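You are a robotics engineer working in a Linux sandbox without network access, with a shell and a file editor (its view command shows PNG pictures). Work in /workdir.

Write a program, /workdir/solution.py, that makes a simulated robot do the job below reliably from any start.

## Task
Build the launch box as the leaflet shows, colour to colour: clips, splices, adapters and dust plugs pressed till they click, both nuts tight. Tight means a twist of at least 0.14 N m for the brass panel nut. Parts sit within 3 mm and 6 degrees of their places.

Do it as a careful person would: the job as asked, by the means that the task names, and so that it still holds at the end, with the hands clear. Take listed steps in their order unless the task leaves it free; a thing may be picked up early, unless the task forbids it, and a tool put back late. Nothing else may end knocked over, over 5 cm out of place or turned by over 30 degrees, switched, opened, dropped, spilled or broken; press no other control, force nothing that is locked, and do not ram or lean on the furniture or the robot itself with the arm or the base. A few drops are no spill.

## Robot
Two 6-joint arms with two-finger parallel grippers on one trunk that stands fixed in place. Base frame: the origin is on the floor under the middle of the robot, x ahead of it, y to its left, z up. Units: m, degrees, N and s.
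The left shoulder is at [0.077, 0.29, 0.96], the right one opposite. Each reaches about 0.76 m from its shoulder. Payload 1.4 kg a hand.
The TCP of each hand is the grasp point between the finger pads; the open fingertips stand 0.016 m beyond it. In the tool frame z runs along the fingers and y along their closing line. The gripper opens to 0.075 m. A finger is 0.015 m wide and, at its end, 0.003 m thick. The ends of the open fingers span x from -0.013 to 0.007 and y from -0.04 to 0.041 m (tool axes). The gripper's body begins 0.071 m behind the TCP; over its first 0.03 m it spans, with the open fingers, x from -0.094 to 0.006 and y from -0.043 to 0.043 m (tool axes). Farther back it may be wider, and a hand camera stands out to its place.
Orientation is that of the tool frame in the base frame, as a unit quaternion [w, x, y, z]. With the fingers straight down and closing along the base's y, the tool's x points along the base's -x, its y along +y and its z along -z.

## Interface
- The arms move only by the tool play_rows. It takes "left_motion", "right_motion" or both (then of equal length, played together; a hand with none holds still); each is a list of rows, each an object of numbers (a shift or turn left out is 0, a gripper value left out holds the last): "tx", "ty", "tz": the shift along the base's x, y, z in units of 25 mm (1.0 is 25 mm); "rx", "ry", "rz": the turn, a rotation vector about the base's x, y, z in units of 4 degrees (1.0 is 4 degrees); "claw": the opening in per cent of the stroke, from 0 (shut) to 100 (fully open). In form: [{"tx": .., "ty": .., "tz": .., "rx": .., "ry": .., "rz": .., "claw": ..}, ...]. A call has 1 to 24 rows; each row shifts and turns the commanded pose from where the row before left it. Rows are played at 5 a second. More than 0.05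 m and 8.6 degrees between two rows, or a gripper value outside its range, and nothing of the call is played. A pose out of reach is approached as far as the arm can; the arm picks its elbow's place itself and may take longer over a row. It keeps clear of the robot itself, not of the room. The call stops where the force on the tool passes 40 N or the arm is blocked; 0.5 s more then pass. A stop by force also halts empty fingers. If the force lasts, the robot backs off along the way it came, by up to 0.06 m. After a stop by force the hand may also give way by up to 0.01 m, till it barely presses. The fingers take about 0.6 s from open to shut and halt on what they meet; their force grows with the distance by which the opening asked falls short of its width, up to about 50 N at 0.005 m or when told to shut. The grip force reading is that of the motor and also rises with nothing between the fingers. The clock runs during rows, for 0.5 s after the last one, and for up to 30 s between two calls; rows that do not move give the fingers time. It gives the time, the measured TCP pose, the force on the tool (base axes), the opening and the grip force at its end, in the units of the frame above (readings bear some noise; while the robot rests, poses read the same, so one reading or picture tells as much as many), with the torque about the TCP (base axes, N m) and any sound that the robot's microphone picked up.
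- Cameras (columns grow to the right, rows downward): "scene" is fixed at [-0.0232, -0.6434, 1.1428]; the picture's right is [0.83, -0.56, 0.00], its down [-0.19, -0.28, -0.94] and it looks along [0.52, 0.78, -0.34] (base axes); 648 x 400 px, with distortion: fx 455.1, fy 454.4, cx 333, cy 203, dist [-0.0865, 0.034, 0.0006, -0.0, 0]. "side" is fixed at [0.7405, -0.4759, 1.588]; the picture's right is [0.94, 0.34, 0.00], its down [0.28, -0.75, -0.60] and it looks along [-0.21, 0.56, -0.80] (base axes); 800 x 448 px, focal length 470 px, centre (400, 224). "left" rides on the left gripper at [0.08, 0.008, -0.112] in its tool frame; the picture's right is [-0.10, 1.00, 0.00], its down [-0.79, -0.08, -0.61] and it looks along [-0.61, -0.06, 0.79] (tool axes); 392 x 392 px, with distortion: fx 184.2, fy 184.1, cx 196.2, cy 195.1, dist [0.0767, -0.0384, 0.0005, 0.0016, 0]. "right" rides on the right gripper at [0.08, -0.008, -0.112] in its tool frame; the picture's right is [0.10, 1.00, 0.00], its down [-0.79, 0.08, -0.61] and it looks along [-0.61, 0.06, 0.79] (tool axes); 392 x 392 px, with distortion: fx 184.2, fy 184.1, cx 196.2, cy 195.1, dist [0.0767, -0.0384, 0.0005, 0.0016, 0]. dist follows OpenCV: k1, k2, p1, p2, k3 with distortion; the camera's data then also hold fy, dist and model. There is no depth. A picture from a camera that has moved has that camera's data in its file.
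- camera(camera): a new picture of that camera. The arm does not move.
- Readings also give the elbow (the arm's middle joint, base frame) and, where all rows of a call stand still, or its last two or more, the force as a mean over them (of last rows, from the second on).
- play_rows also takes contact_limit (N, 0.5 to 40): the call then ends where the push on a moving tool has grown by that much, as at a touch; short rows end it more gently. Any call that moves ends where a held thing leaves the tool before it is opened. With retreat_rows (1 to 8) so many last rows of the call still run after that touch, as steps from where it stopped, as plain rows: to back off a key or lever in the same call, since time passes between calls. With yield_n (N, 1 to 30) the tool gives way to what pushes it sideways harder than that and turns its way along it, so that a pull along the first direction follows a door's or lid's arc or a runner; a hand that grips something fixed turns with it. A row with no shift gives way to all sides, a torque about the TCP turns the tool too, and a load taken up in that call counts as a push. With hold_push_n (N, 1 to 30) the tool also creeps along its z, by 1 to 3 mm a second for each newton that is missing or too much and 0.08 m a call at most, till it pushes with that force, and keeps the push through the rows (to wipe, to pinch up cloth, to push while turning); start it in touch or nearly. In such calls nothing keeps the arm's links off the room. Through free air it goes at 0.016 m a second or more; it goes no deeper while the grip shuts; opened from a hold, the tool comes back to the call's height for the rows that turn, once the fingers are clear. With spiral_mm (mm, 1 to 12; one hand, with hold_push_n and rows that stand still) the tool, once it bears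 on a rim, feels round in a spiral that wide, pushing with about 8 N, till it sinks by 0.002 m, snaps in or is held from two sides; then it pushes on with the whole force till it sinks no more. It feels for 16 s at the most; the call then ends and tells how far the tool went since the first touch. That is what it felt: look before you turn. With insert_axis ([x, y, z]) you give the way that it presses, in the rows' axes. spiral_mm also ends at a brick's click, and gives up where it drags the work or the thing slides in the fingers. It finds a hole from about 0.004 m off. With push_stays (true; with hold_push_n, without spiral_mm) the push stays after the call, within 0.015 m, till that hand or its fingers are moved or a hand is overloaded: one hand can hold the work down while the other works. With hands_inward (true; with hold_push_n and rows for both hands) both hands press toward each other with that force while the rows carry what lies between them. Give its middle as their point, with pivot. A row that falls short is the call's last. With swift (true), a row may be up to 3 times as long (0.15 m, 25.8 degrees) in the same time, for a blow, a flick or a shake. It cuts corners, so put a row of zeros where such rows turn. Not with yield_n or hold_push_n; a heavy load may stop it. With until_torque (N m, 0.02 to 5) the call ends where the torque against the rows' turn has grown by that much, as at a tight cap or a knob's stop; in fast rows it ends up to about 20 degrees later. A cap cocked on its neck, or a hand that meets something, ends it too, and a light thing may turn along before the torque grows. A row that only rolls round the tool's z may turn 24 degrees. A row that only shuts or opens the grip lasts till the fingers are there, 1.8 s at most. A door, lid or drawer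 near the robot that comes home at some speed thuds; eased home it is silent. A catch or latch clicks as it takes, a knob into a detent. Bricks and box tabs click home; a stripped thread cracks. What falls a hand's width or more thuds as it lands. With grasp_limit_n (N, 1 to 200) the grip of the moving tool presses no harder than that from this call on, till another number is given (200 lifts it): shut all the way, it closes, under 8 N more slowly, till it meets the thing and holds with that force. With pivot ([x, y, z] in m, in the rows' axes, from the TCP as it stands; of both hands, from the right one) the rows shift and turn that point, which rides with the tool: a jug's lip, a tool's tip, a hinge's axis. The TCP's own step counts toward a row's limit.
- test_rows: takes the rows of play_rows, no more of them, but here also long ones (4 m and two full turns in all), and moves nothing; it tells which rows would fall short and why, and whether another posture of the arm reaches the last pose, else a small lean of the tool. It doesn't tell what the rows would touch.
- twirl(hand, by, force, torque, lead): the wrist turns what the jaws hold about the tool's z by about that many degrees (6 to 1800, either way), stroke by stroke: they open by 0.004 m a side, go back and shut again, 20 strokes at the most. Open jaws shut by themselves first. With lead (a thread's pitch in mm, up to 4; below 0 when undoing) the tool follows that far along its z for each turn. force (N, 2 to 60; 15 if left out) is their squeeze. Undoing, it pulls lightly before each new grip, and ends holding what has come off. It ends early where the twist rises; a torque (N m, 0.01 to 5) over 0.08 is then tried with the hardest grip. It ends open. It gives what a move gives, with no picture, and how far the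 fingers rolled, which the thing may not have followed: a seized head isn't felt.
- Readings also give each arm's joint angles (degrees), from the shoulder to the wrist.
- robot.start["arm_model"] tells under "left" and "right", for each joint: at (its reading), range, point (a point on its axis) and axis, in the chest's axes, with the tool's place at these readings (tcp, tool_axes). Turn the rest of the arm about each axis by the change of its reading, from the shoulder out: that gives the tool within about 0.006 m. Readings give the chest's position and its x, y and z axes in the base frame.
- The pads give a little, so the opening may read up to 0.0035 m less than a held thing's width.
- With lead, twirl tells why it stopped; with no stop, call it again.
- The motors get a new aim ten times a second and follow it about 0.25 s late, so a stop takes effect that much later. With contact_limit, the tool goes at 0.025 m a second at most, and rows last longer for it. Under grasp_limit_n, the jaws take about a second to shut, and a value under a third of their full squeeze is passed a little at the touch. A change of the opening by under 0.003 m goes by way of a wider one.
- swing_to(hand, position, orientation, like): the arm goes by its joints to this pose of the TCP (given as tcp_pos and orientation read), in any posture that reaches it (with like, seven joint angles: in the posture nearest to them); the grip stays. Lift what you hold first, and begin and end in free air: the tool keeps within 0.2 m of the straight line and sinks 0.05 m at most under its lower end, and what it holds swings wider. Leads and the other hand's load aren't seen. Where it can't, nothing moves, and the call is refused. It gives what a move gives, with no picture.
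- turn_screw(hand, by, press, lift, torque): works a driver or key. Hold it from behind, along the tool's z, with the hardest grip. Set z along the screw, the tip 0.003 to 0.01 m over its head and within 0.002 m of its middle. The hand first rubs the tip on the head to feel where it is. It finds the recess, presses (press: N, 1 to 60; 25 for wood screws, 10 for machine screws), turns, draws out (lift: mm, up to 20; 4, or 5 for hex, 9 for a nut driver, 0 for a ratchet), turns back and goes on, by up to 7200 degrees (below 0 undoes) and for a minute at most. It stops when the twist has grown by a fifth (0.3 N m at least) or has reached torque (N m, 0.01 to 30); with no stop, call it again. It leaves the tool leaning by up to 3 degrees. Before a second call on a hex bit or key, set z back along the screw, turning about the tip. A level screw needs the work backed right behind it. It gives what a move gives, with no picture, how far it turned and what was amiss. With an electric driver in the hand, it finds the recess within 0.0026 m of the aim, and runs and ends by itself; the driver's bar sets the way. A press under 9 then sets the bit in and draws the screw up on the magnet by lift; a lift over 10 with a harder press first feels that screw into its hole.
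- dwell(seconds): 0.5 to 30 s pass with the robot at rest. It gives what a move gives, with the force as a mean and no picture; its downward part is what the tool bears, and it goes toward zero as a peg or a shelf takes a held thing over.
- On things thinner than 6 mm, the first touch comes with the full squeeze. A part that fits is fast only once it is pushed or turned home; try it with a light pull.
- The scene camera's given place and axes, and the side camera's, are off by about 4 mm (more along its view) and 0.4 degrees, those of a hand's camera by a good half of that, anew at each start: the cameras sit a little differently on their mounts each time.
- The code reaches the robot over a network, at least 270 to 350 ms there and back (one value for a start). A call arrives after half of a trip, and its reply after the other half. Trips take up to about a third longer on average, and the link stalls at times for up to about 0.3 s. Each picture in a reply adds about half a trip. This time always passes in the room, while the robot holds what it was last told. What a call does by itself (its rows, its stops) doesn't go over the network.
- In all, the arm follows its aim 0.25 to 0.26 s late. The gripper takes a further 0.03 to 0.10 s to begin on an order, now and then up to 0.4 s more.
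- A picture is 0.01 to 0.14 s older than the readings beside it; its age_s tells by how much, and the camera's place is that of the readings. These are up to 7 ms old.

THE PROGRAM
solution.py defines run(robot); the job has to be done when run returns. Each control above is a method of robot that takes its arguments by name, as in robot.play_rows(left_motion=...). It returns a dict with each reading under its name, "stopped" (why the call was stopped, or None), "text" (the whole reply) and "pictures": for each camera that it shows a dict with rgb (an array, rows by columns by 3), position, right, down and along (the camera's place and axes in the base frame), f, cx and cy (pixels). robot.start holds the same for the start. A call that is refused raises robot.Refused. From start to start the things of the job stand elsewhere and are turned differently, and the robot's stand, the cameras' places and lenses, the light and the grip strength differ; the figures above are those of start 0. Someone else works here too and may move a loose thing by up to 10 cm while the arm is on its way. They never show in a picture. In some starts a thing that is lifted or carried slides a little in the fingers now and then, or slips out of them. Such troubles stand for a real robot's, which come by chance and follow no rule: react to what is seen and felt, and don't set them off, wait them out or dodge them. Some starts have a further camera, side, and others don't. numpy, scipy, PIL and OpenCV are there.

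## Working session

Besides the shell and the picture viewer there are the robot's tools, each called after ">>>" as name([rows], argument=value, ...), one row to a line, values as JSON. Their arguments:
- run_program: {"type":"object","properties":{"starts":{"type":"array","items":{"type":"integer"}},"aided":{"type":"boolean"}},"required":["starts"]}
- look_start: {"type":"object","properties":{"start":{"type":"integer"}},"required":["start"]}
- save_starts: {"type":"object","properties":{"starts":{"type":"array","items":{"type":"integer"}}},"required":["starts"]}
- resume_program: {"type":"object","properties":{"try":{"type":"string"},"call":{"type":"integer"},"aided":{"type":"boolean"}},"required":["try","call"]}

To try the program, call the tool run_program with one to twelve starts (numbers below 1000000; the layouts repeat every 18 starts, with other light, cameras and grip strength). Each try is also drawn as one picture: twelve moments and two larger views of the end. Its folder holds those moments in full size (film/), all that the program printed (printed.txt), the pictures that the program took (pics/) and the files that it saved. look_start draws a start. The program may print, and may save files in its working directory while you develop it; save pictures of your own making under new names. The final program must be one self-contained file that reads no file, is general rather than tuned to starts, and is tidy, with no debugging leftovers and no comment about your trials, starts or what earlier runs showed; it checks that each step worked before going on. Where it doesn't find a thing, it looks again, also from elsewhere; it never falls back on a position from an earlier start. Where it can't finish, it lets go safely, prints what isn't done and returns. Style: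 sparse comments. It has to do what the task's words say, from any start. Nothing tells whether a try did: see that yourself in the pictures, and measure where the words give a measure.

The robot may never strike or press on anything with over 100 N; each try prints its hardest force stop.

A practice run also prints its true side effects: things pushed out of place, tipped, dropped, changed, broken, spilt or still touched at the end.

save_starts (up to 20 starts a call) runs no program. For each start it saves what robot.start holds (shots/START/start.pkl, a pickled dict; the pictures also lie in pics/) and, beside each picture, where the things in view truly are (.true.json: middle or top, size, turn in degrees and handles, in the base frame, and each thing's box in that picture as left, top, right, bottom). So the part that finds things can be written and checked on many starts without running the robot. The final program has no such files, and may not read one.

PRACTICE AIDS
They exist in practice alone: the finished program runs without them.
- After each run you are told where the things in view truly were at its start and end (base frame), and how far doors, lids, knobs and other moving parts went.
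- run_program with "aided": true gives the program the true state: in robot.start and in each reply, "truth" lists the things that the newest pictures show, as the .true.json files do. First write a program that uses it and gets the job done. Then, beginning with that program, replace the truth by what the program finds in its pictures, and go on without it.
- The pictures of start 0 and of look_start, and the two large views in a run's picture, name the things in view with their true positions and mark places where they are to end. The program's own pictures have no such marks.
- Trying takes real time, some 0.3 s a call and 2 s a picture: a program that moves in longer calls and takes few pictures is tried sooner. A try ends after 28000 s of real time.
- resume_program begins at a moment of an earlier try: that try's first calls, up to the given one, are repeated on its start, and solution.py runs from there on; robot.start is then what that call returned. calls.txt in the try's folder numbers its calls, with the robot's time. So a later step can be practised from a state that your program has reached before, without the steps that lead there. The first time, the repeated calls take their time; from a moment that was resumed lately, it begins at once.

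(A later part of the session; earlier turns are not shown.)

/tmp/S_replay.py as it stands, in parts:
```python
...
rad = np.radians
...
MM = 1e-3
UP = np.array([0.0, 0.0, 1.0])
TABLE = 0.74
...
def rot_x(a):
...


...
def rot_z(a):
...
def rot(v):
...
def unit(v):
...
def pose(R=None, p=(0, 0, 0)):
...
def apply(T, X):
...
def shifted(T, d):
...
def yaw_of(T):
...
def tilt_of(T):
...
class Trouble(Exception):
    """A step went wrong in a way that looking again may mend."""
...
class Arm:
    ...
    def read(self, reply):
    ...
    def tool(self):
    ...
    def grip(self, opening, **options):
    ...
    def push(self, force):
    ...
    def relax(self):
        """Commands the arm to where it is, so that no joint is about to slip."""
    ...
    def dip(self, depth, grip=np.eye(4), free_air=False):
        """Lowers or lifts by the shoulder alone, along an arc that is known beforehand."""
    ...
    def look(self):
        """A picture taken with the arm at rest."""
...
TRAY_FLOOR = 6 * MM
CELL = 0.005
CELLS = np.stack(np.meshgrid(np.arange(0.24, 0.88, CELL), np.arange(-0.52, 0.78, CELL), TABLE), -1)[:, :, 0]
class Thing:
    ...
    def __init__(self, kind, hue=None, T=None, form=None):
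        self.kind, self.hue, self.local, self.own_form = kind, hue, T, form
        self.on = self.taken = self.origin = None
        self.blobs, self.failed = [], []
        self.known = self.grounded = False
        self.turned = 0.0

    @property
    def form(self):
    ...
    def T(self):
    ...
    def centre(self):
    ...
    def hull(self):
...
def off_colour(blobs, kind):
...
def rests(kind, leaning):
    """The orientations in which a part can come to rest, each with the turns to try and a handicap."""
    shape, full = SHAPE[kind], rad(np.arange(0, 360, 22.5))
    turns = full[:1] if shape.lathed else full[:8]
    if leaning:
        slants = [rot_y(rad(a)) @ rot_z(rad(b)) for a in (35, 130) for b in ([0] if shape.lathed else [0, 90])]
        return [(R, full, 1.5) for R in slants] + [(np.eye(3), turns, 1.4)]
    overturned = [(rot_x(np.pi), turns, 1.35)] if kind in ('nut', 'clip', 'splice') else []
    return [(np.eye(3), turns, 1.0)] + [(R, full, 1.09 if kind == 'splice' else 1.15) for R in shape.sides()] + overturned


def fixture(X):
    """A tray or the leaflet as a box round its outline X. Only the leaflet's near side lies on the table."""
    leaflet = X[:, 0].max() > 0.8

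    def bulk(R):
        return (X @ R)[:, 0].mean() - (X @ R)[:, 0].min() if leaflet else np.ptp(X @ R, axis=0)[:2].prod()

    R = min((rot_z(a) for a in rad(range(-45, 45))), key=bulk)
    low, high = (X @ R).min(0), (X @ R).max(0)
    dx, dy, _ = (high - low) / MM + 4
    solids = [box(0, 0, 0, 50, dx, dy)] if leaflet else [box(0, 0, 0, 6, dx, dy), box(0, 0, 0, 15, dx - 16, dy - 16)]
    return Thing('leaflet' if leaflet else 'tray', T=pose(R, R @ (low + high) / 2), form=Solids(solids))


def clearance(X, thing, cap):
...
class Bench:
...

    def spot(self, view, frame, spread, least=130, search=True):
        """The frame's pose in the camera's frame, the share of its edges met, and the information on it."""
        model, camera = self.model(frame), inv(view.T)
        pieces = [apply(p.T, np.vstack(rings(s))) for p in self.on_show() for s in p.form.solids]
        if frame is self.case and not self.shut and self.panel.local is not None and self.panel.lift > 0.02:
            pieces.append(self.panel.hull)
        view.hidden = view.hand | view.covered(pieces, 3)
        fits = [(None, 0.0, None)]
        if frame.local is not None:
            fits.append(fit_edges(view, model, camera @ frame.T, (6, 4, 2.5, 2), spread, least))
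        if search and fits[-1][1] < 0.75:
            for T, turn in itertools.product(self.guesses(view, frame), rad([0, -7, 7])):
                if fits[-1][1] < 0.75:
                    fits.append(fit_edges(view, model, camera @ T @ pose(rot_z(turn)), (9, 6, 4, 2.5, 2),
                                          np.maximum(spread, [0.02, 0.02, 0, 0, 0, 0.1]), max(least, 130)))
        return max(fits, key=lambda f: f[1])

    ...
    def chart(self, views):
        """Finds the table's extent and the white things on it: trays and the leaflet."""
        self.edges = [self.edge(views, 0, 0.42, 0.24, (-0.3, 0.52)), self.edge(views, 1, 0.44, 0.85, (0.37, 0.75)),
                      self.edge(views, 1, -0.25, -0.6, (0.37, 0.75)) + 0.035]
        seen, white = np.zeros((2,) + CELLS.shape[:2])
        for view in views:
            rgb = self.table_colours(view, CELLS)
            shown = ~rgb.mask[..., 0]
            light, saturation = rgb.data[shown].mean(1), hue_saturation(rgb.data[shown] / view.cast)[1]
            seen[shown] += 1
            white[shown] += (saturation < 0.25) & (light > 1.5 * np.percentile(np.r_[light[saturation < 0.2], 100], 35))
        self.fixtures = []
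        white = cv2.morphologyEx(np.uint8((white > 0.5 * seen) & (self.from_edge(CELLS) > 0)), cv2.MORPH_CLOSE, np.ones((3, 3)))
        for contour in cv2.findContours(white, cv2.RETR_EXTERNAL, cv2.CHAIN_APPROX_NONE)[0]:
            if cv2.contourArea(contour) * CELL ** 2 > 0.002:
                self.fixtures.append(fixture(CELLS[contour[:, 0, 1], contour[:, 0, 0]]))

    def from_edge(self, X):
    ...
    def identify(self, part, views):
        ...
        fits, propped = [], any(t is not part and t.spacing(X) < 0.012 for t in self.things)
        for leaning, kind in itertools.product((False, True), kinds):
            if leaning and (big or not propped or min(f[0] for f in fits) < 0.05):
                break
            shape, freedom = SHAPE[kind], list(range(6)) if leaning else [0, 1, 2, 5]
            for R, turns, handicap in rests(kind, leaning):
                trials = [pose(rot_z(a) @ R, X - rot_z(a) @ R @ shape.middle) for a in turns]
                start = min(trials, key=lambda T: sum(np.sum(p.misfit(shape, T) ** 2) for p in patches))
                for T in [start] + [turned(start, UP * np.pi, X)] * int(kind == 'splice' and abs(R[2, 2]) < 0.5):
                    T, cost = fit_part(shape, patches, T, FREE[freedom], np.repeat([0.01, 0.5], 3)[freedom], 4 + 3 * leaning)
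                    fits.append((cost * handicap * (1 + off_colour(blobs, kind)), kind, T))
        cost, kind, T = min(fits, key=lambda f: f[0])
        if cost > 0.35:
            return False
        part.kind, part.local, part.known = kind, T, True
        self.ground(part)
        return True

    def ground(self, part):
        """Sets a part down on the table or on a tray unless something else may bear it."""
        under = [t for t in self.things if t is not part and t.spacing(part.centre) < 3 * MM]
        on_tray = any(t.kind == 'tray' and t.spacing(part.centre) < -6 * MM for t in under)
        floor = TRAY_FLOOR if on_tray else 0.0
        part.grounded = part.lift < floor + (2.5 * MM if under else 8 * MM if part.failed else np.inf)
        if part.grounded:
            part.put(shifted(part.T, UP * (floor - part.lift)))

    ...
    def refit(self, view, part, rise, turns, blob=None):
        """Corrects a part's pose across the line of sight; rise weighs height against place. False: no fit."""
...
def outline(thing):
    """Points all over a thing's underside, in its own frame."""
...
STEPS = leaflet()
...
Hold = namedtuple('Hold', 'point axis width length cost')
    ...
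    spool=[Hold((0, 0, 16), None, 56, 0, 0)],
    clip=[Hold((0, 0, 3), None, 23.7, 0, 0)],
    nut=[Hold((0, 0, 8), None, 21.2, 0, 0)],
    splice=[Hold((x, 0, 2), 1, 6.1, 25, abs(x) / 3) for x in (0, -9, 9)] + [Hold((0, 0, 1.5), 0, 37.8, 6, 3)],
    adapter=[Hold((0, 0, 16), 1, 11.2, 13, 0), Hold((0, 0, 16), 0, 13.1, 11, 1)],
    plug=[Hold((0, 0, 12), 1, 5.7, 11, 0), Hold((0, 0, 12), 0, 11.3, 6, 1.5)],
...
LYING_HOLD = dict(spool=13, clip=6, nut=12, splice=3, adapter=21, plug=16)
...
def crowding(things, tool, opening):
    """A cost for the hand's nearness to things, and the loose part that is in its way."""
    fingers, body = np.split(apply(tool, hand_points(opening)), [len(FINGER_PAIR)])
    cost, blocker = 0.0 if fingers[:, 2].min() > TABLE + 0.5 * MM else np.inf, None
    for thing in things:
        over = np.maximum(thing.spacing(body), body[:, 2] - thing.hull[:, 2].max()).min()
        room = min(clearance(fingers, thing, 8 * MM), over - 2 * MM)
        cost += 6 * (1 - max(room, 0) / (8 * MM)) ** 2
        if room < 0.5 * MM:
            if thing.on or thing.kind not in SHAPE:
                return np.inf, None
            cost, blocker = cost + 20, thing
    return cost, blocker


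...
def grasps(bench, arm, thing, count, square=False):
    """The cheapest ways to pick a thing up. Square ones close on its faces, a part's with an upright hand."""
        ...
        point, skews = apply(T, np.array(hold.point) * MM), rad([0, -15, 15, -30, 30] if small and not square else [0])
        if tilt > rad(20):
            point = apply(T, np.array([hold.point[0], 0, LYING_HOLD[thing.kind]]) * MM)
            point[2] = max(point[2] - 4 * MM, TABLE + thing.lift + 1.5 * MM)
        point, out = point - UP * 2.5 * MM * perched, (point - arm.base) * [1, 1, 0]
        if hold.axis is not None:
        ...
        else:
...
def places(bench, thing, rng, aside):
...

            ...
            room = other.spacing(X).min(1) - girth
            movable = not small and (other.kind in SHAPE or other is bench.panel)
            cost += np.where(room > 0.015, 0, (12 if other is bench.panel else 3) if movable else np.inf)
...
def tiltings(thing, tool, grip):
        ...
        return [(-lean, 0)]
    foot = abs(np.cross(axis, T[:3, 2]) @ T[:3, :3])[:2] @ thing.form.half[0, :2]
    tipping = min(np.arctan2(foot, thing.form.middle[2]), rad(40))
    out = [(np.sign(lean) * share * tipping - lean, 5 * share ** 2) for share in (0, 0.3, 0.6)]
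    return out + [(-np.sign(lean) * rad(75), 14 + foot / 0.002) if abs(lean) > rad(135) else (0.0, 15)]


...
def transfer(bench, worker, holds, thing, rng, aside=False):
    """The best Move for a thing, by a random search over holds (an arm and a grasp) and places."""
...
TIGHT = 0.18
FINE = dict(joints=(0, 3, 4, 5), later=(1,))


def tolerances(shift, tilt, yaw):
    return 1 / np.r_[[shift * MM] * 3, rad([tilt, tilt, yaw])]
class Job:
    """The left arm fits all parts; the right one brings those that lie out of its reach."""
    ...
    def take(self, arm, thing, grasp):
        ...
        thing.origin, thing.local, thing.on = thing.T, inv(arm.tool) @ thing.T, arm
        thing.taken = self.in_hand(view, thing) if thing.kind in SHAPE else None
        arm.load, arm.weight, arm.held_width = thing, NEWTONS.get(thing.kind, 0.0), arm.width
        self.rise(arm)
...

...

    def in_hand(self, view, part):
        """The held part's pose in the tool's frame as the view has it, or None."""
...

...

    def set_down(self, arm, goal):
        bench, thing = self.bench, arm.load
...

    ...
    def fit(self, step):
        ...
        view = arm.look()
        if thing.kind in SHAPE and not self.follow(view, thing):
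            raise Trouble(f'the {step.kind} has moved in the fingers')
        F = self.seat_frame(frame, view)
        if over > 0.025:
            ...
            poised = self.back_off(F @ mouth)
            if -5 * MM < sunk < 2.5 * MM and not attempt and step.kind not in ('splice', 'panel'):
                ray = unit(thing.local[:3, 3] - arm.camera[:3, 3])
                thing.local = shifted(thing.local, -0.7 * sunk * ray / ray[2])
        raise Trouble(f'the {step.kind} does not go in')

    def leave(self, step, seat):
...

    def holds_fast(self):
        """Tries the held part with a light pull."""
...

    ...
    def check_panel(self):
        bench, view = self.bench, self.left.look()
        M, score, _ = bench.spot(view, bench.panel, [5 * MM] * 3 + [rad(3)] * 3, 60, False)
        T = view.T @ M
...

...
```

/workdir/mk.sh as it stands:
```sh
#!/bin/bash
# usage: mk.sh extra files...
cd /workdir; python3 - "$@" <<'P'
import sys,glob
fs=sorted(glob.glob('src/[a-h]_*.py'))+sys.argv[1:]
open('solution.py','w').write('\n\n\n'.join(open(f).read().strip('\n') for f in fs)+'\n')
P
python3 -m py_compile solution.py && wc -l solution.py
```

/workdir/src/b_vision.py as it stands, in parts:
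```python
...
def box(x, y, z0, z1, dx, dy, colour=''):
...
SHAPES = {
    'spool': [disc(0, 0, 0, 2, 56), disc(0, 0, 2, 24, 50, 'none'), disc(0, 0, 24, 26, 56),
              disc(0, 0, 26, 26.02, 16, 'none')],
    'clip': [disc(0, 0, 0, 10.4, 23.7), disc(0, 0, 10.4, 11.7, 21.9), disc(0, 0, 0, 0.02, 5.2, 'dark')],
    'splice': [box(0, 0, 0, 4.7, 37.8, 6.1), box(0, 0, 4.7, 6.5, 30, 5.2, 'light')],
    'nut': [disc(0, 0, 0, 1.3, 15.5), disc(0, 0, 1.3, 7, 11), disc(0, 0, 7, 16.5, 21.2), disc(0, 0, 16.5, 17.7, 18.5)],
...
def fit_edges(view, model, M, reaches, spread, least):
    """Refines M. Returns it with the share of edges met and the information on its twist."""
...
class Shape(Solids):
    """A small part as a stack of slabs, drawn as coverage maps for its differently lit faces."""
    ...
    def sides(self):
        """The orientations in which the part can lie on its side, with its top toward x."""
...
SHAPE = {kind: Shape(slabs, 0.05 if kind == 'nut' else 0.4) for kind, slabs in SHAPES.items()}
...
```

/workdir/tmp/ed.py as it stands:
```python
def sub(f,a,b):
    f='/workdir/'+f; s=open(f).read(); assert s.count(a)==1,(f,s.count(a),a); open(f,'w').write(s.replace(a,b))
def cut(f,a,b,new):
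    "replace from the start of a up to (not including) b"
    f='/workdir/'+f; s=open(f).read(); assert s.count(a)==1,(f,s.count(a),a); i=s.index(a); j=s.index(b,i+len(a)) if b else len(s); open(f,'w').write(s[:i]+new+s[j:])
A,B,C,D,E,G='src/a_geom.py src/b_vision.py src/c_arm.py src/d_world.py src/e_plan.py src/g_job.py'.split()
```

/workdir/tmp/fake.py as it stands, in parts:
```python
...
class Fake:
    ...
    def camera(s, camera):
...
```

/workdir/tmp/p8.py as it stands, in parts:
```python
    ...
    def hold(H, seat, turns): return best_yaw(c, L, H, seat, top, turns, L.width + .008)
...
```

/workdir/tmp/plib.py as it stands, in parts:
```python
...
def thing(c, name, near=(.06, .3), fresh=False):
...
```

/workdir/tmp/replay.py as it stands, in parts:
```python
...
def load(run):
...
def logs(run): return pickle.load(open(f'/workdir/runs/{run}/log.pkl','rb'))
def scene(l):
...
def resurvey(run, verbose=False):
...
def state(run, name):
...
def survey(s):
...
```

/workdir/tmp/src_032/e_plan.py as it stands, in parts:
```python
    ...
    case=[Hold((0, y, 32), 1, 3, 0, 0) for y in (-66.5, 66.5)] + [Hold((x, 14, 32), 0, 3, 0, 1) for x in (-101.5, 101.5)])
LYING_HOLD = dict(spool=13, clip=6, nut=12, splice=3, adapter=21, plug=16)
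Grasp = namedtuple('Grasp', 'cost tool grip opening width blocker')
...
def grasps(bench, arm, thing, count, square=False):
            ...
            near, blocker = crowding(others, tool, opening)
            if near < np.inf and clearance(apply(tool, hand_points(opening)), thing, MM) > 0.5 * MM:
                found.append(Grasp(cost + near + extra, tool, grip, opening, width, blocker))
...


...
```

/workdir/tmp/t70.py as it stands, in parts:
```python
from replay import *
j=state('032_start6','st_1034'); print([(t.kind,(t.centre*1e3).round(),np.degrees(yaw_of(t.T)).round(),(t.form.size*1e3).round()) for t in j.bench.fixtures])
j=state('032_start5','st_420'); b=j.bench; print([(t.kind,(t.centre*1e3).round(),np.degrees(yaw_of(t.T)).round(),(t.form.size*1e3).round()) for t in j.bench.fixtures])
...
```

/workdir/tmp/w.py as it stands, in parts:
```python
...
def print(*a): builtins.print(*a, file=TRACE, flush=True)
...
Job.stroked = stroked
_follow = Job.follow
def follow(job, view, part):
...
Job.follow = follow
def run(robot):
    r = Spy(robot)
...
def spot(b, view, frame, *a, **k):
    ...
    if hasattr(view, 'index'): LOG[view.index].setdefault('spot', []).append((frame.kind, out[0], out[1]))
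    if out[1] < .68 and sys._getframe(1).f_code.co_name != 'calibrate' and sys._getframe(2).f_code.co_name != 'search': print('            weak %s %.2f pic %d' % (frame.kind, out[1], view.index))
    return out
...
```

```bash
cd /workdir/tmp; python3 - <<'E'
from ed import *
sub(D,"def spot(self, view, frame, spread, least=130, search=True):","def spot(self, view, frame, spread, least=130, search=True, rise=0.0):")
sub(D,"fits.append(fit_edges(view, model, camera @ frame.T, (6, 4, 2.5, 2), spread, least))","fits.append(fit_edges(view, model, camera @ shifted(frame.T, UP * rise), (6, 4, 2.5, 2), spread, least))")
E
cat > t79.py <<'E'
from replay import *
for s in (2,9,3,6,7,17,15,11):
    run='032_start%d'%s; L=logs(run); seen=0
    for i in range(1,len(L)):
        a,l=L[i-1],L[i]
        if not(a['tag'].endswith(' fit') and l['tag'].endswith('seat_frame') and L[i-2]['tag'].endswith('seat_frame')): continue
        step=next(st for st in STEPS if l['tag'].startswith(st.name))
        if step.kind not in('clip','splice','adapter','plug'): continue
        seen+=1
        if step.kind!='splice' and seen%4: continue
        b,v,arm=scene(l); fr=getattr(b,step.frame); out=[]
        for h in (0,5,10):
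            M,sc,_=b.spot(v,fr,[5*MM]*3+[rad(3)]*3,60,False,h*MM); T=v.T@M
            out.append('%.2f rise %.1f tilt %.1f'%(sc,((T-fr.T)@step.seat)[2,3]*1e3,np.degrees(tilt_of(T))))
        print(s,i,step.name,'part above seat %.1f'%((arm.load.T-fr.T@step.seat)[2,3]*1e3),' | '.join(out))
E
export OMP_NUM_THREADS=1 OPENBLAS_NUM_THREADS=1; python3 t79.py
```

```text
2 113 splice 1 part above seat 8.2 0.33 rise -1.8 tilt 1.8 | 0.34 rise 0.8 tilt 1.4 | 0.70 rise 14.4 tilt 8.6
9 164 splice 2 part above seat 11.2 0.93 rise 0.5 tilt 0.2 | 0.94 rise 0.2 tilt 0.2 | 0.66 rise 2.0 tilt 4.3
9 168 splice 2 part above seat 8.2 0.94 rise 0.2 tilt 0.2 | 0.94 rise 0.3 tilt 0.2 | 0.67 rise -0.5 tilt 4.3
9 171 splice 2 part above seat 8.5 0.94 rise 0.3 tilt 0.3 | 0.95 rise 0.3 tilt 0.4 | 0.68 rise 4.2 tilt 3.0
9 175 splice 2 part above seat 7.7 0.58 rise -1.3 tilt 4.0 | 0.62 rise 3.5 tilt 1.8 | 0.71 rise 9.4 tilt 5.6
3 212 blue adapter part above seat 17.2 0.99 rise -0.4 tilt 0.1 | 0.99 rise -0.4 tilt 0.1 | 0.99 rise -0.4 tilt 0.1
6 284 beige adapter part above seat 17.1 0.86 rise -0.4 tilt 0.5 | 0.86 rise -0.4 tilt 0.5 | 0.86 rise -0.4 tilt 0.5
6 297 beige adapter part above seat 19.3 0.85 rise -0.4 tilt 0.3 | 0.85 rise -0.4 tilt 0.3 | 0.78 rise -0.4 tilt 0.2
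6 313 beige adapter part above seat 15.9 0.85 rise -0.0 tilt 0.5 | 0.85 rise -0.0 tilt 0.5 | 0.85 rise -0.0 tilt 0.5
6 327 beige adapter part above seat 17.8 0.86 rise -0.1 tilt 0.5 | 0.86 rise -0.1 tilt 0.5 | 0.86 rise -0.1 tilt 0.5
6 353 beige adapter part above seat 17.4 0.85 rise 0.0 tilt 0.5 | 0.85 rise 0.0 tilt 0.5 | 0.84 rise 0.0 tilt 0.5
6 368 beige adapter part above seat 16.1 0.85 rise 0.2 tilt 0.6 | 0.85 rise 0.1 tilt 0.6 | 0.77 rise 0.1 tilt 0.4
6 382 beige adapter part above seat 16.9 0.85 rise -0.4 tilt 0.4 | 0.85 rise -0.4 tilt 0.4 | 0.85 rise -0.4 tilt 0.4
6 406 beige adapter part above seat 19.9 0.84 rise -0.6 tilt 0.4 | 0.84 rise -0.6 tilt 0.4 | 0.84 rise -0.6 tilt 0.4
6 415 beige adapter part above seat 17.3 0.85 rise -0.2 tilt 0.4 | 0.85 rise -0.2 tilt 0.4 | 0.85 rise -0.2 tilt 0.4
6 431 beige adapter part above seat 17.0 0.85 rise -0.6 tilt 0.4 | 0.85 rise -0.6 tilt 0.4 | 0.85 rise -0.6 tilt 0.4
7 135 splice 2 part above seat 12.9 0.98 rise 1.3 tilt 0.1 | 0.98 rise 1.3 tilt 0.1 | 0.98 rise 1.3 tilt 0.1
7 138 splice 2 part above seat 13.9 0.97 rise 1.1 tilt 0.2 | 0.97 rise 1.1 tilt 0.2 | 0.97 rise 1.1 tilt 0.2
7 140 splice 2 part above seat 10.4 0.94 rise 1.3 tilt 0.1 | 0.91 rise 1.3 tilt 0.1 | 0.91 rise 1.3 tilt 0.1
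7 143 splice 2 part above seat 12.0 0.98 rise 1.1 tilt 0.2 | 0.97 rise 1.0 tilt 0.3 | 0.97 rise 1.0 tilt 0.3
7 147 splice 2 part above seat 13.0 0.98 rise 1.3 tilt 0.3 | 0.98 rise 1.3 tilt 0.3 | 0.98 rise 1.3 tilt 0.3
7 151 splice 2 part above seat 11.3 0.98 rise 1.6 tilt 0.1 | 0.98 rise 1.6 tilt 0.1 | 0.98 rise 1.6 tilt 0.1
7 155 splice 2 part above seat 8.6 0.98 rise 1.4 tilt 0.4 | 0.98 rise 1.6 tilt 0.3 | 0.98 rise 1.6 tilt 0.3
7 159 splice 2 part above seat 11.8 0.98 rise 0.9 tilt 0.4 | 0.98 rise 0.9 tilt 0.3 | 0.75 rise 1.3 tilt 4.5
7 162 splice 2 part above seat 13.5 0.81 rise 2.4 tilt 1.6 | 0.97 rise 1.4 tilt 0.1 | 0.97 rise 1.5 tilt 0.1
7 165 splice 2 part above seat 12.7 0.81 rise 2.9 tilt 3.3 | 0.96 rise 1.4 tilt 0.2 | 0.96 rise 1.4 tilt 0.2
7 169 splice 2 part above seat 8.3 0.98 rise 1.4 tilt 0.3 | 0.98 rise 1.4 tilt 0.3 | 0.98 rise 1.4 tilt 0.3
7 171 splice 2 part above seat 9.6 0.98 rise 1.1 tilt 0.2 | 0.98 rise 1.2 tilt 0.2 | 0.98 rise 1.1 tilt 0.2
7 174 splice 2 part above seat 10.2 0.94 rise 1.3 tilt 0.0 | 0.94 rise 1.3 tilt 0.0 | 0.94 rise 1.3 tilt 0.0
7 296 green adapter part above seat 18.8 0.99 rise 0.1 tilt 0.1 | 0.99 rise 0.0 tilt 0.1 | 0.99 rise 0.1 tilt 0.1
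7 311 green adapter part above seat 19.3 0.98 rise 0.2 tilt 0.2 | 0.98 rise 0.2 tilt 0.2 | 0.98 rise 0.2 tilt 0.2
7 320 green adapter part above seat 17.8 0.99 rise 0.2 tilt 0.2 | 0.99 rise 0.2 tilt 0.2 | 0.99 rise 0.2 tilt 0.2
7 348 green adapter part above seat 17.0 0.99 rise 0.1 tilt 0.2 | 0.99 rise 0.1 tilt 0.2 | 0.99 rise 0.1 tilt 0.2
7 363 green adapter part above seat 19.3 0.99 rise -0.0 tilt 0.2 | 0.99 rise -0.0 tilt 0.2 | 0.99 rise -0.0 tilt 0.2
7 375 green adapter part above seat 18.0 0.99 rise 0.1 tilt 0.3 | 0.99 rise 0.1 tilt 0.3 | 0.99 rise 0.1 tilt 0.3
17 109 splice 1 part above seat 12.1 0.98 rise 0.2 tilt 0.1 | 0.98 rise 0.2 tilt 0.1 | 0.98 rise 0.2 tilt 0.1
17 112 splice 1 part above seat 12.5 0.98 rise 0.1 tilt 0.3 | 0.98 rise 0.1 tilt 0.3 | 0.98 rise 0.1 tilt 0.3
17 115 splice 1 part above seat 8.4 0.98 rise -0.0 tilt 0.3 | 0.98 rise -0.0 tilt 0.3 | 0.98 rise -0.0 tilt 0.3
17 131 splice 2 part above seat 11.9 0.96 rise 0.6 tilt 0.2 | 0.96 rise 0.6 tilt 0.2 | 0.97 rise 0.6 tilt 0.2
17 274 teal adapter part above seat 19.2 0.96 rise 0.6 tilt 0.4 | 0.97 rise 0.6 tilt 0.4 | 0.97 rise 0.6 tilt 0.4
17 286 teal adapter part above seat 19.2 0.89 rise 0.5 tilt 0.5 | 0.90 rise 0.5 tilt 0.4 | 0.88 rise 0.6 tilt 0.4
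15 121 splice 1 part above seat 5.7 0.93 rise 0.1 tilt 0.7 | 0.94 rise 0.1 tilt 0.8 | 0.94 rise 0.2 tilt 0.7
15 233 green adapter part above seat 16.1 0.97 rise -0.7 tilt 0.0 | 0.96 rise -0.7 tilt 0.0 | 0.97 rise -0.7 tilt 0.1
15 243 green adapter part above seat 15.9 0.96 rise 0.3 tilt 0.0 | 0.96 rise 0.3 tilt 0.0 | 0.96 rise 0.3 tilt 0.0
15 258 green adapter part above seat 17.1 0.95 rise 0.5 tilt 0.1 | 0.95 rise 0.5 tilt 0.1 | 0.95 rise 0.5 tilt 0.1
15 281 green adapter part above seat 17.4 0.95 rise 0.0 tilt 0.2 | 0.95 rise 0.0 tilt 0.2 | 0.95 rise -0.0 tilt 0.2
11 300 green dust plug part above seat 12.9 0.98 rise 0.0 tilt 0.1 | 0.98 rise 0.0 tilt 0.1 | 0.75 rise 0.5 tilt 4.5
11 329 beige dust plug part above seat 13.7 0.88 rise 0.2 tilt 0.3 | 0.88 rise 0.3 tilt 0.3 | 0.88 rise 0.3 tilt 0.3
11 342 beige dust plug part above seat 15.0 0.88 rise -0.1 tilt 0.3 | 0.88 rise -0.1 tilt 0.3 | 0.88 rise -0.1 tilt 0.3
11 355 beige dust plug part above seat 14.5 0.89 rise -0.0 tilt 0.3 | 0.89 rise -0.0 tilt 0.4 | 0.89 rise -0.0 tilt 0.4
```

```bash
cd /workdir/tmp; python3 - <<'E'
from ed import *
# slip
cut(G,"    def in_hand(self, view, part):","    def set_down(self",'''    def depth_in_hand(self, view, part):
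        """How far along the tool's z the view has a held part; nan if it is not made out."""
        kept = part.local
        seen = part.kind in SHAPE and self.bench.refit(view, part, rise=3, turns=[])
        depth, part.local = apply(part.local, part.form.middle)[2], kept
        return depth if seen else np.nan

''')
sub(G,"        thing.taken = self.in_hand(view, thing) if thing.kind in SHAPE else None\n","        thing.depth = self.depth_in_hand(view, thing)\n")
sub(D,"self.on = self.taken = self.origin = None","self.on = self.origin = None")
sub(D,"        self.turned = 0.0\n","        self.turned = self.depth = 0.0\n")
sub(G,"""        if thing.kind in SHAPE and not self.follow(view, thing):
            raise Trouble(f'the {step.kind} has moved in the fingers')
""","""        slid = self.depth_in_hand(view, thing) - thing.depth
        if slid > 2.5 * MM:
            thing.local = shifted(thing.local, UP * slid)
""")
sub(G,"""            if -5 * MM < sunk < 2.5 * MM and not attempt and step.kind not in ('splice', 'panel'):
                ray = unit(thing.local[:3, 3] - arm.camera[:3, 3])
                thing.local = shifted(thing.local, -0.7 * sunk * ray / ray[2])
""","""            if step.kind in CLICKING and self.came_along(frame, seat):
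                return self.leave(step, seat)
            if -0.01 < sunk < 2.5 * MM and not attempt and step.kind not in ('splice', 'panel'):
                ray = unit(thing.local[:3, 3] - arm.camera[:3, 3])
                thing.local = shifted(thing.local, -sunk * (0.7 * ray / ray[2] if sunk > -2.5 * MM else UP))
""")
sub(G,"    def holds_fast(self):",'''    def came_along(self, frame, seat):
        """Tells whether the frame has risen with the part, which then went home unheard, and presses both down again."""
        arm, view = self.left, self.left.look()
        M, score, _ = max((self.bench.spot(view, frame, UNSTEADY, 60, False, rise * MM) for rise in (0, 7, 14)), key=lambda f: f[1])
        if score > 0.5 and ((view.T @ M - frame.T) @ seat)[2, 3] < 4 * MM:
            return False
        arm.clicked = True
        arm.dip((arm.load.T - frame.T @ seat)[2, 3], arm.load.local)
        arm.push(15)
        arm.relax()
        return arm.clicked

    def holds_fast(self):''')
sub(G,"FINE = dict(joints=(0, 3, 4, 5), later=(1,))\n","FINE = dict(joints=(0, 3, 4, 5), later=(1,))\nUNSTEADY = np.repeat([5 * MM, rad(3)], 3)\nCLICKING = ('clip', 'splice', 'adapter', 'plug')\n")
sub(G,"bench.spot(view, bench.panel, [5 * MM] * 3 + [rad(3)] * 3, 60, False)","bench.spot(view, bench.panel, UNSTEADY, 60, False)")
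# places
sub(E,"movable = not small and (other.kind in SHAPE or other is bench.panel)","movable = not small and not thing.held and (other.kind in SHAPE or other is bench.panel)")
sub(E,"clip=[Hold((0, 0, 3), None","clip=[Hold((0, 0, 4), None")
# trays
sub(D,"""        for contour in cv2.findContours(white, cv2.RETR_EXTERNAL, cv2.CHAIN_APPROX_NONE)[0]:
            if cv2.contourArea(contour) * CELL ** 2 > 0.002:
                self.fixtures.append(fixture(CELLS[contour[:, 0, 1], contour[:, 0, 0]]))
""","""        self.fixtures = [fixture(contour) for contour in cv2.findContours(white, cv2.RETR_EXTERNAL, cv2.CHAIN_APPROX_NONE)[0]
                         if cv2.contourArea(contour) * CELL ** 2 > 0.002]
""")
sub(D,"        self.fixtures = []\n        white =","        white =")
sub(D,'''def fixture(X):
    """A tray or the leaflet as a box round its outline X. Only the leaflet's near side lies on the table."""
    leaflet = X[:, 0].max() > 0.8
''','''def fixture(contour):
    """A tray or the leaflet as a box round its outline. Only the leaflet's near side lies on the table."""
    X = CELLS[contour[:, 0, 1], contour[:, 0, 0]]
    leaflet = X[:, 0].max() > 0.8
    if not leaflet:
        # Pale parts beside a tray show as bumps in its outline.
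        inside = cv2.drawContours(np.zeros(CELLS.shape[:2], np.uint8), [contour], 0, 1, cv2.FILLED) > 0
        rows, columns = inside.sum(1, keepdims=True), inside.sum(0)
        X = CELLS[inside & (rows > 0.6 * np.median(rows[rows > 0])) & (columns > 0.6 * np.median(columns[columns > 0]))]
''')
sub(D,"        floor = TRAY_FLOOR if on_tray else 0.0\n","        floor = TRAY_FLOOR if on_tray and (part.lift > 2 * MM or not part.failed) else 0.0\n")
sub(E,"""        if room < 0.5 * MM:
            if thing.on or thing.kind not in SHAPE:
""","""        if room < 0.5 * MM and thing.kind == 'tray':
            cost += 30
        elif room < 0.5 * MM:
            if thing.on or thing.kind not in SHAPE:
""")
# overturned and lying parts
sub(D,"    overturned = [(rot_x(np.pi), turns, 1.35)] if kind in ('nut', 'clip', 'splice') else []\n","    overturned = [(rot_x(np.pi), turns, 1.17 if kind == 'adapter' else 1.35)] if kind != 'spool' else []\n")
sub(D,"int(kind == 'splice' and abs(R[2, 2]) < 0.5):","int(kind in ('splice', 'adapter') and abs(R[2, 2]) < 0.2):")
sub(D,"""                    fits.append((cost * handicap * (1 + off_colour(blobs, kind)), kind, T))
""","""                    swapped = part.origin is not None and abs(T[2, 2]) < 0.5 and T[:3, 2] @ part.T[:3, 2] < -0.7
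                    fits.append((cost * handicap * (1 + off_colour(blobs, kind) + 0.15 * swapped), kind, T))
""")
sub(E,"""        if tilt > rad(20):
            point = apply(T, np.array([hold.point[0], 0, LYING_HOLD[thing.kind]]) * MM)
""","""        if tilt > rad(150) and thing.kind == 'adapter':
            point = apply(T, UP * 9 * MM)
        elif tilt > rad(20):
            point = apply(T, np.array([hold.point[0], 0, LYING_HOLD[thing.kind]]) * MM)
""")
sub(E,"""    foot = abs(np.cross(axis, T[:3, 2]) @ T[:3, :3])[:2] @ thing.form.half[0, :2]
    tipping = min(np.arctan2(foot, thing.form.middle[2]), rad(40))
""","""    across = abs(np.cross(axis, T[:3, 2]) @ T[:3, :3])[:2]
    tipping = min(np.arctan2(across @ thing.form.half[0, :2], thing.form.middle[2]), rad(40))
""")
sub(E,"14 + foot / 0.002)","14 + across @ thing.form.size[:2] / 0.004)")
sub(E,"adapter=[Hold((0, 0, 16), 1, 11.2, 13, 0), Hold((0, 0, 16), 0, 13.1, 11, 1)]","adapter=[Hold((0, 0, 16), 1, 11.2, 13, 0), Hold((0, 0, 17), 0, 13.1, 11, 1)]")
s=open('w.py').read(); i=s.index('_follow = Job.follow'); j=s.index('def run(robot)')
s=s[:i]+'''_dih = Job.depth_in_hand
def dih(job, view, part):
    d = _dih(job, view, part)
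    if sys._getframe(1).f_code.co_name == 'fit' and part.kind in SHAPE and abs(d - part.depth) > 2e-3: print('         slid %.1f' % ((d - part.depth) * 1e3), 'pic', view.index)
    return d
Job.depth_in_hand = dih
_ca = Job.came_along
def ca(job, *a):
    out = _ca(job, *a)
    if out: print('         CAME ALONG')
    return out
Job.came_along = ca
'''+s[j:]
s=s.replace("not in ('calibrate',)","").replace("!= 'calibrate' and","not in ('calibrate', '<genexpr>') and")
open('w.py','w').write(s)
E
cat > t80.py <<'E'
from replay import *
for s in range(18):
    b,views,L=survey(s); b.chart(views)
    print(s,[((f.centre[:2]*1e3).round(),round(np.degrees(yaw_of(f.T))),(f.form.size[:2]*1e3).round()) for f in b.fixtures if f.kind=='tray'],sum(f.kind=='leaflet' for f in b.fixtures))
for run in ('032_start5','032_start6','032_start7','032_start10'):
    job,views,L=resurvey(run); b=job.bench
    print(run,[((f.centre[:2]*1e3).round(),round(np.degrees(yaw_of(f.T))),(f.form.size[:2]*1e3).round()) for f in b.fixtures if f.kind=='tray'],sum(f.kind=='leaflet' for f in b.fixtures))
E
cat > t81.py <<'E'
from replay import *
import time
j=state('032_start6','st_1727'); b=j.bench
p=next(p for p in b.loose if p.kind=='adapter' and p.hue==3); print(p.centre)
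def put(R,xy): p.local=pose(R,np.r_[xy-(R@p.form.middle)[:2],TABLE-(p.form.hull@R[2]).min()]); p.grounded=True
for name,R in [('over',rot_x(np.pi))]+[('side%d'%i,R) for i,R in enumerate(p.form.sides())]:
  for yaw in (0,60,120,200):
    put(rot_z(rad(yaw))@R,np.array([.44,.12])); seq=[]
    for k in range(4):
        t0=time.time(); holds=[(a,g) for a in (j.left,j.right) for g in grasps(b,a,p,40)]
        try: m=transfer(b,j.left,holds,p,j.rng)
        except Trouble as e: seq.append(str(e)); break
        ax=abs(m.grasp.grip[1,:3]).argmax(); tl=np.degrees(tilt_of(m.goal))
        seq.append('%s ax%d c%.0f p%.0f ->t%.0f'%(m.arm.side[0],ax,m.cost,np.degrees(np.arccos(-m.grasp.tool[2,2])),tl))
        if tl<25: break
        # falls to the nearest rest
        G=m.goal; z=G[:3,2]; best=min((90 if ax==0 else 69,90 if ax==0 else 111),key=lambda a:abs(a-tl))
        axis=unit(np.cross(UP,z)); put(rot(axis*rad(best-tl))@G[:3,:3],apply(G,p.form.middle)[:2])
    print(name,yaw,seq)
E
export OMP_NUM_THREADS=1 OPENBLAS_NUM_THREADS=1; python3 t80.py & python3 t81.py > /tmp/t81.txt; wait; cat /tmp/t81.txt; python3 t70.py
```

```text
0 [(array([423., -12.]), 0, array([69., 59.])), (array([ 555., -182.]), 0, array([ 94., 159.]))] 1
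1 [(array([373.,  38.]), 0, array([69., 59.])), (array([ 483., -115.]), 0, array([ 89., 154.]))] 1
2 [(array([370., -57.]), 0, array([64., 59.])), (array([ 500., -232.]), 0, array([ 94., 159.]))] 1
3 [(array([363.,  -7.]), 0, array([69., 59.])), (array([ 495., -185.]), 0, array([ 94., 164.]))] 1
4 [(array([370.,  88.]), 0, array([64., 59.])), (array([533., -67.]), 0, array([ 89., 159.]))] 1
5 [(array([428.,  48.]), 0, array([69., 59.])), (array([ 563., -130.]), 0, array([ 89., 164.]))] 1
6 [(array([415.,  93.]), 0, array([64., 59.])), (array([470., -80.]), 0, array([ 94., 164.]))] 1
7 [(array([365., 138.]), 0, array([64., 59.])), (array([498., -37.]), 0, array([ 89., 159.]))] 1
8 [(array([363.,  43.]), 0, array([69., 59.])), (array([ 495., -132.]), 0, array([ 94., 159.]))] 2
9 [(array([423.,  93.]), 0, array([69., 59.])), (array([555., -82.]), 0, array([ 94., 159.]))] 1
10 [(array([360., 143.]), 0, array([64., 59.])), (array([488., -32.]), 0, array([ 89., 159.]))] 1
11 [(array([418.,  48.]), 0, array([69., 59.])), (array([ 550., -127.]), 0, array([ 94., 159.]))] 1
12 [(array([ 410., -107.]), 0, array([64., 59.])), (array([ 545., -285.]), 0, array([ 94., 164.]))] 1
13 [(array([358., -57.]), 0, array([69., 59.])), (array([ 490., -232.]), 0, array([ 94., 159.]))] 1
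14 [(array([423.,  88.]), 0, array([69., 59.])), (array([555., -92.]), 0, array([ 94., 159.]))] 1
15 [(array([368., 143.]), 0, array([69., 59.])), (array([500., -35.]), 0, array([ 94., 164.]))] 1
16 [(array([413., -12.]), 0, array([69., 59.])), (array([ 545., -187.]), 0, array([ 94., 159.]))] 1
17 [(array([ 375., -112.]), 0, array([64., 59.])), (array([ 505., -287.]), 0, array([ 94., 159.]))] 1
032_start5 [(array([428.,  43.]), 0, array([69., 59.])), (array([ 560., -130.]), 0, array([ 94., 164.]))] 1
032_start6 [(array([415.,  93.]), 0, array([64., 59.])), (array([470., -77.]), 0, array([ 94., 159.]))] 1
032_start7 [(array([365., 138.]), 0, array([64., 59.])), (array([498., -35.]), 0, array([ 89., 164.]))] 1
032_start10 [(array([360., 143.]), 0, array([64., 59.])), (array([488., -27.]), 0, array([ 89., 159.]))] 1
[0.44 0.24 0.75]
over 0 ['l ax1 c32 p48 ->t105', 'l ax1 c21 p20 ->t111', 'l ax1 c16 p0 ->t111', 'l ax1 c9 p53 ->t15']
over 60 ['l ax1 c34 p38 ->t105', 'l ax1 c16 p0 ->t111', 'l ax1 c12 p53 ->t15']
over 120 ['l ax0 c35 p30 ->t105', 'l ax0 c21 p20 ->t90', 'l ax0 c5 p48 ->t6']
over 200 ['l ax1 c35 p36 ->t105', 'l ax1 c16 p0 ->t111', 'l ax1 c8 p53 ->t15']
side0 0 ['l ax1 c8 p0 ->t15']
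side0 60 ['l ax1 c2 p20 ->t7']
side0 120 ['l ax1 c7 p28 ->t7']
side0 200 ['l ax1 c8 p28 ->t7']
side1 0 ['l ax1 c30 p20 ->t111', 'l ax1 c16 p10 ->t111', 'l ax1 c13 p53 ->t15']
side1 60 ['l ax1 c8 p38 ->t15']
side1 120 ['l ax1 c16 p38 ->t15']
side1 200 ['l ax1 c46 p53 ->t15']
side2 0 ['l ax0 c18 p20 ->t12']
side2 60 ['l ax0 c5 p38 ->t6']
side2 120 ['l ax0 c15 p43 ->t12']
side2 200 ['l ax0 c42 p38 ->t0']
[('tray', array([415.,  93., 747.]), np.float64(0.0), array([64., 59., 15.])), ('leaflet', array([851., 220., 765.]), np.float64(-14.0), array([154., 436.,  50.])), ('tray', array([470., -62., 747.]), np.float64(0.0), array([ 94., 189.,  15.]))]
[('tray', array([428.,  48., 747.]), np.float64(0.0), array([69., 59., 15.])), ('tray', array([ 557., -130.,  747.]), np.float64(1.0), array([108., 166.,  15.])), ('leaflet', array([831.,  -2., 765.]), np.float64(-11.0), array([174., 427.,  50.]))]
[ 0.5  -0.15  0.74] True [('splice', 7, -19), ('tray', None, 0)]
left [(np.float64(38.7), None), (np.float64(38.7), None), (np.float64(39.0), None), (np.float64(39.3), None), (np.float64(39.7), None)]
right [(np.float64(36.4), None), (np.float64(36.4), None), (np.float64(36.6), None), (np.float64(36.6), None), (np.float64(37.0), None)]
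```

```bash
cd /workdir/tmp; python3 - <<'E'
from ed import *
sub(E,"            cost += 30\n","            cost += SCRAPING\n")
sub(E,"LYING_HOLD = dict(","SCRAPING = 30\nLYING_HOLD = dict(")
sub(E,"            if near < np.inf and clearance(","            if near < (SCRAPING if square else np.inf) and clearance(")
E
cd ..; ./mk.sh tmp/dev.py tmp/w.py; export OMP_NUM_THREADS=1 OPENBLAS_NUM_THREADS=1; mkdir -p /tmp/fake6; (cd /tmp/fake9; python3 /workdir/tmp/fake.py 9 > /tmp/f9.txt 2>&1) & (cd /tmp/fake6; python3 /workdir/tmp/fake.py 5 > /tmp/f6.txt 2>&1); wait; grep -E "Trying|Giving|Not done|END|Trace|Error|CAME|slid" /tmp/f9.txt /tmp/f6.txt | cut -c1-150 | uniq -c
```

```text
2661 solution.py
      5 /tmp/f9.txt:Trying again: the adapter does not get within reach.
      3 /tmp/f9.txt:Trying again: the fingers have missed the adapter.
      1 /tmp/f9.txt:Giving up: the fingers have missed the adapter.
      1 /tmp/f9.txt:Not done: green adapter, beige adapter, teal adapter, blue dust plug, green dust plug, beige dust plug, teal dust plug
      1 /tmp/f9.txt:END t 3097 calls 1994 cpu 160 pics 569
      3 /tmp/f6.txt:Trying again: the adapter does not get within reach.
      4 /tmp/f6.txt:Trying again: the fingers have missed the adapter.
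      1 /tmp/f6.txt:Giving up: the fingers have missed the adapter.
      1 /tmp/f6.txt:Not done: blue adapter, green adapter, beige adapter, teal adapter, blue dust plug, green dust plug, beige dust plug, teal dust plug
      1 /tmp/f6.txt:END t 2240 calls 1388 cpu 111 pics 391
```

```bash
cd /workdir/tmp; grep -n -A14 "do blue adapter" /tmp/f6.txt | head -30 | cut -c1-140; grep -n "dark\|SHAPE" fake.py | head
```

```text
157: 1175 #682 do blue adapter
158- 1175 #682  inspect adapter/6(655,-38,0.9 y0 t0)
159-            -> True adapter/6(655,-38,0.0 y133 t0)
160- 1188 #688  shift adapter/6(655,-38,0.0 y133 t0)
161- 1188 #688   take left adapter/6(655,-38,0.0 y133 t0) G(c3.5 p54 o27)
162-             -> width 11.2 grip [-0.06 -0.    0.42 -0.    0.16  0.  ]
163- 1216 #703   set_down left 
164- 1232 #711  inspect adapter/6(381,542,0.0 y-79 t0)
165-            -> True adapter/6(381,542,0.0 y101 t180)
166- 1238 #715  shift adapter/6(381,542,0.0 y101 t180)
167- 1238 #715   take left adapter/6(381,542,0.0 y101 t180) G(c2.5 p48 o27)
168-             -> width 11.2 grip [ 0.09 -0.    0.3  -0.    0.52  0.  ]
169- 1250 #725   set_down left 
170- 1265 #734  inspect adapter/6(439,394,0.0 y87 t105)
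171-            -> True adapter/6(439,393,0.0 y86 t69)
--
213: 1488 #884 do blue adapter
214- 1488 #884  bring_case 
215- 1488 #884   locate case/None(413,128,0.0 y69 t0)
216- 1492 #886  inspect adapter/6(424,491,0.0 y-17 t0)
217-            -> True adapter/6(423,491,0.0 y162 t180)
218- 1499 #890  shift adapter/6(423,491,0.0 y162 t180)
219- 1499 #890   take left adapter/6(423,491,0.0 y162 t180) G(c2.5 p48 o27)
220-             -> width 11.2 grip [ 0.11 -0.    0.06 -0.   -0.07 -0.  ]
221- 1511 #899   set_down left 
222- 1527 #908  inspect adapter/6(425,433,0.0 y139 t105)
223-            -> True adapter/6(425,434,0.0 y-41 t69)
224- 1532 #912  shift adapter/6(425,434,0.0 y-41 t69)
225- 1532 #912   take left adapter/6(425,434,0.0 y-41 t69) G(c0.7 p20 o27)
226-             -> width 11.0 grip [ 0.28  0.08 -0.72  0.    0.11 -0.  ]
13:        s.kind, s.colour, s.local, s.on = kind, colour, T, None; s.form = form or (S.Solids(S.case_solids()) if kind == 'case' else S.Solids(S.panel_solids()) if kind == 'panel' else S.SHAPE[kind]); s.fast = False; s.turn = 0
114:                    Rs = [np.eye(3)] + (th.form.sides() if th.kind in S.SHAPE else []) + [rot_x(np.pi)]; Rs += [R @ rot_z(np.pi) for R in Rs]
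115:                    R0 = max(Rs, key=lambda R: R[2] @ T[2, :3]) if not (th.kind in S.SHAPE and th.form.lathed and 50 < np.degrees(tilt_of(T)) < 130) else T[:3, :3]
161:            col = np.array([dict(S.RGB, shade=(115, 113, 108)).get(x[3]) or dict(dark=np.array(S.RGB.get(th.colour, (0, 0, 0))) * .35, light=(150, 105, 210)).get(x[3], S.RGB.get(th.colour)) if x[3] != 'none' else (60, 60, 62) for x in th.form.solids], float)
```

```bash
cd /workdir/tmp; sed -n 1,12p fake.py | cut -c1-200; python3 - <<'E'
s=open('fake.py').read()
i=s.index('class ')
s=s[:i]+"HOLED = S.Shape([x if x[3] != 'dark' else S.box(0, 0, 25.8, 25.82, 9, 7.2, 'dark') for x in S.SHAPES['adapter']])\n"+s[i:]
s=s.replace("else S.SHAPE[kind]); s.fast","else HOLED if kind == 'adapter' else S.SHAPE[kind]); s.fast")
open('fake.py','w').write(s)
E
export OMP_NUM_THREADS=1 OPENBLAS_NUM_THREADS=1; (cd /tmp/fake9; python3 /workdir/tmp/fake.py 9 > /tmp/f9.txt 2>&1) & (cd /tmp/fake6; python3 /workdir/tmp/fake.py 5 > /tmp/f6.txt 2>&1); wait; grep -E "Trying|Giving|Not done|END|Trace|Error|CAME|slid" /tmp/f9.txt /tmp/f6.txt | cut -c1-150 | uniq -c
```

```text
"""Kinematic stand-in for logic tests: python3 tmp/fake.py START [seed]"""
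import sys, pickle, time, importlib.util, os
import numpy as np, cv2
sys.path.insert(0, '/workdir/tmp')
from truth import truth
spec = importlib.util.spec_from_file_location('S', os.environ.get('SOL', '/workdir/solution.py')); S = importlib.util.module_from_spec(spec); sys.modules['S'] = S; spec.loader.exec_module(S)
from S import pose, rot, rot_x, rot_y, rot_z, inv, apply, forward, inverse, rad, norm, unit, UP, MM, TABLE, SIGN, flat, Rotation, shifted, tilt_of, yaw_of, wrap
KIND = {'plug': 'plug', 'adapter': 'adapter', 'nut': 'nut', 'clip': 'clip', 'splice': 'splice', 'spool': 'spool', 'case': 'case', 'panel': 'panel'}
COL = dict(nut='brass', clip='red', splice='purple')
WIDTH = dict(spool=55, clip=23, nut=20.7)
class Th:
    def __init__(s, kind, colour, T, form=None):
      1 /tmp/f9.txt:END t 1945 calls 1220 cpu 96 pics 378
      1 /tmp/f6.txt:Trying again: the adapter does not go in.
      1 /tmp/f6.txt:END t 2178 calls 1418 cpu 121 pics 463
```

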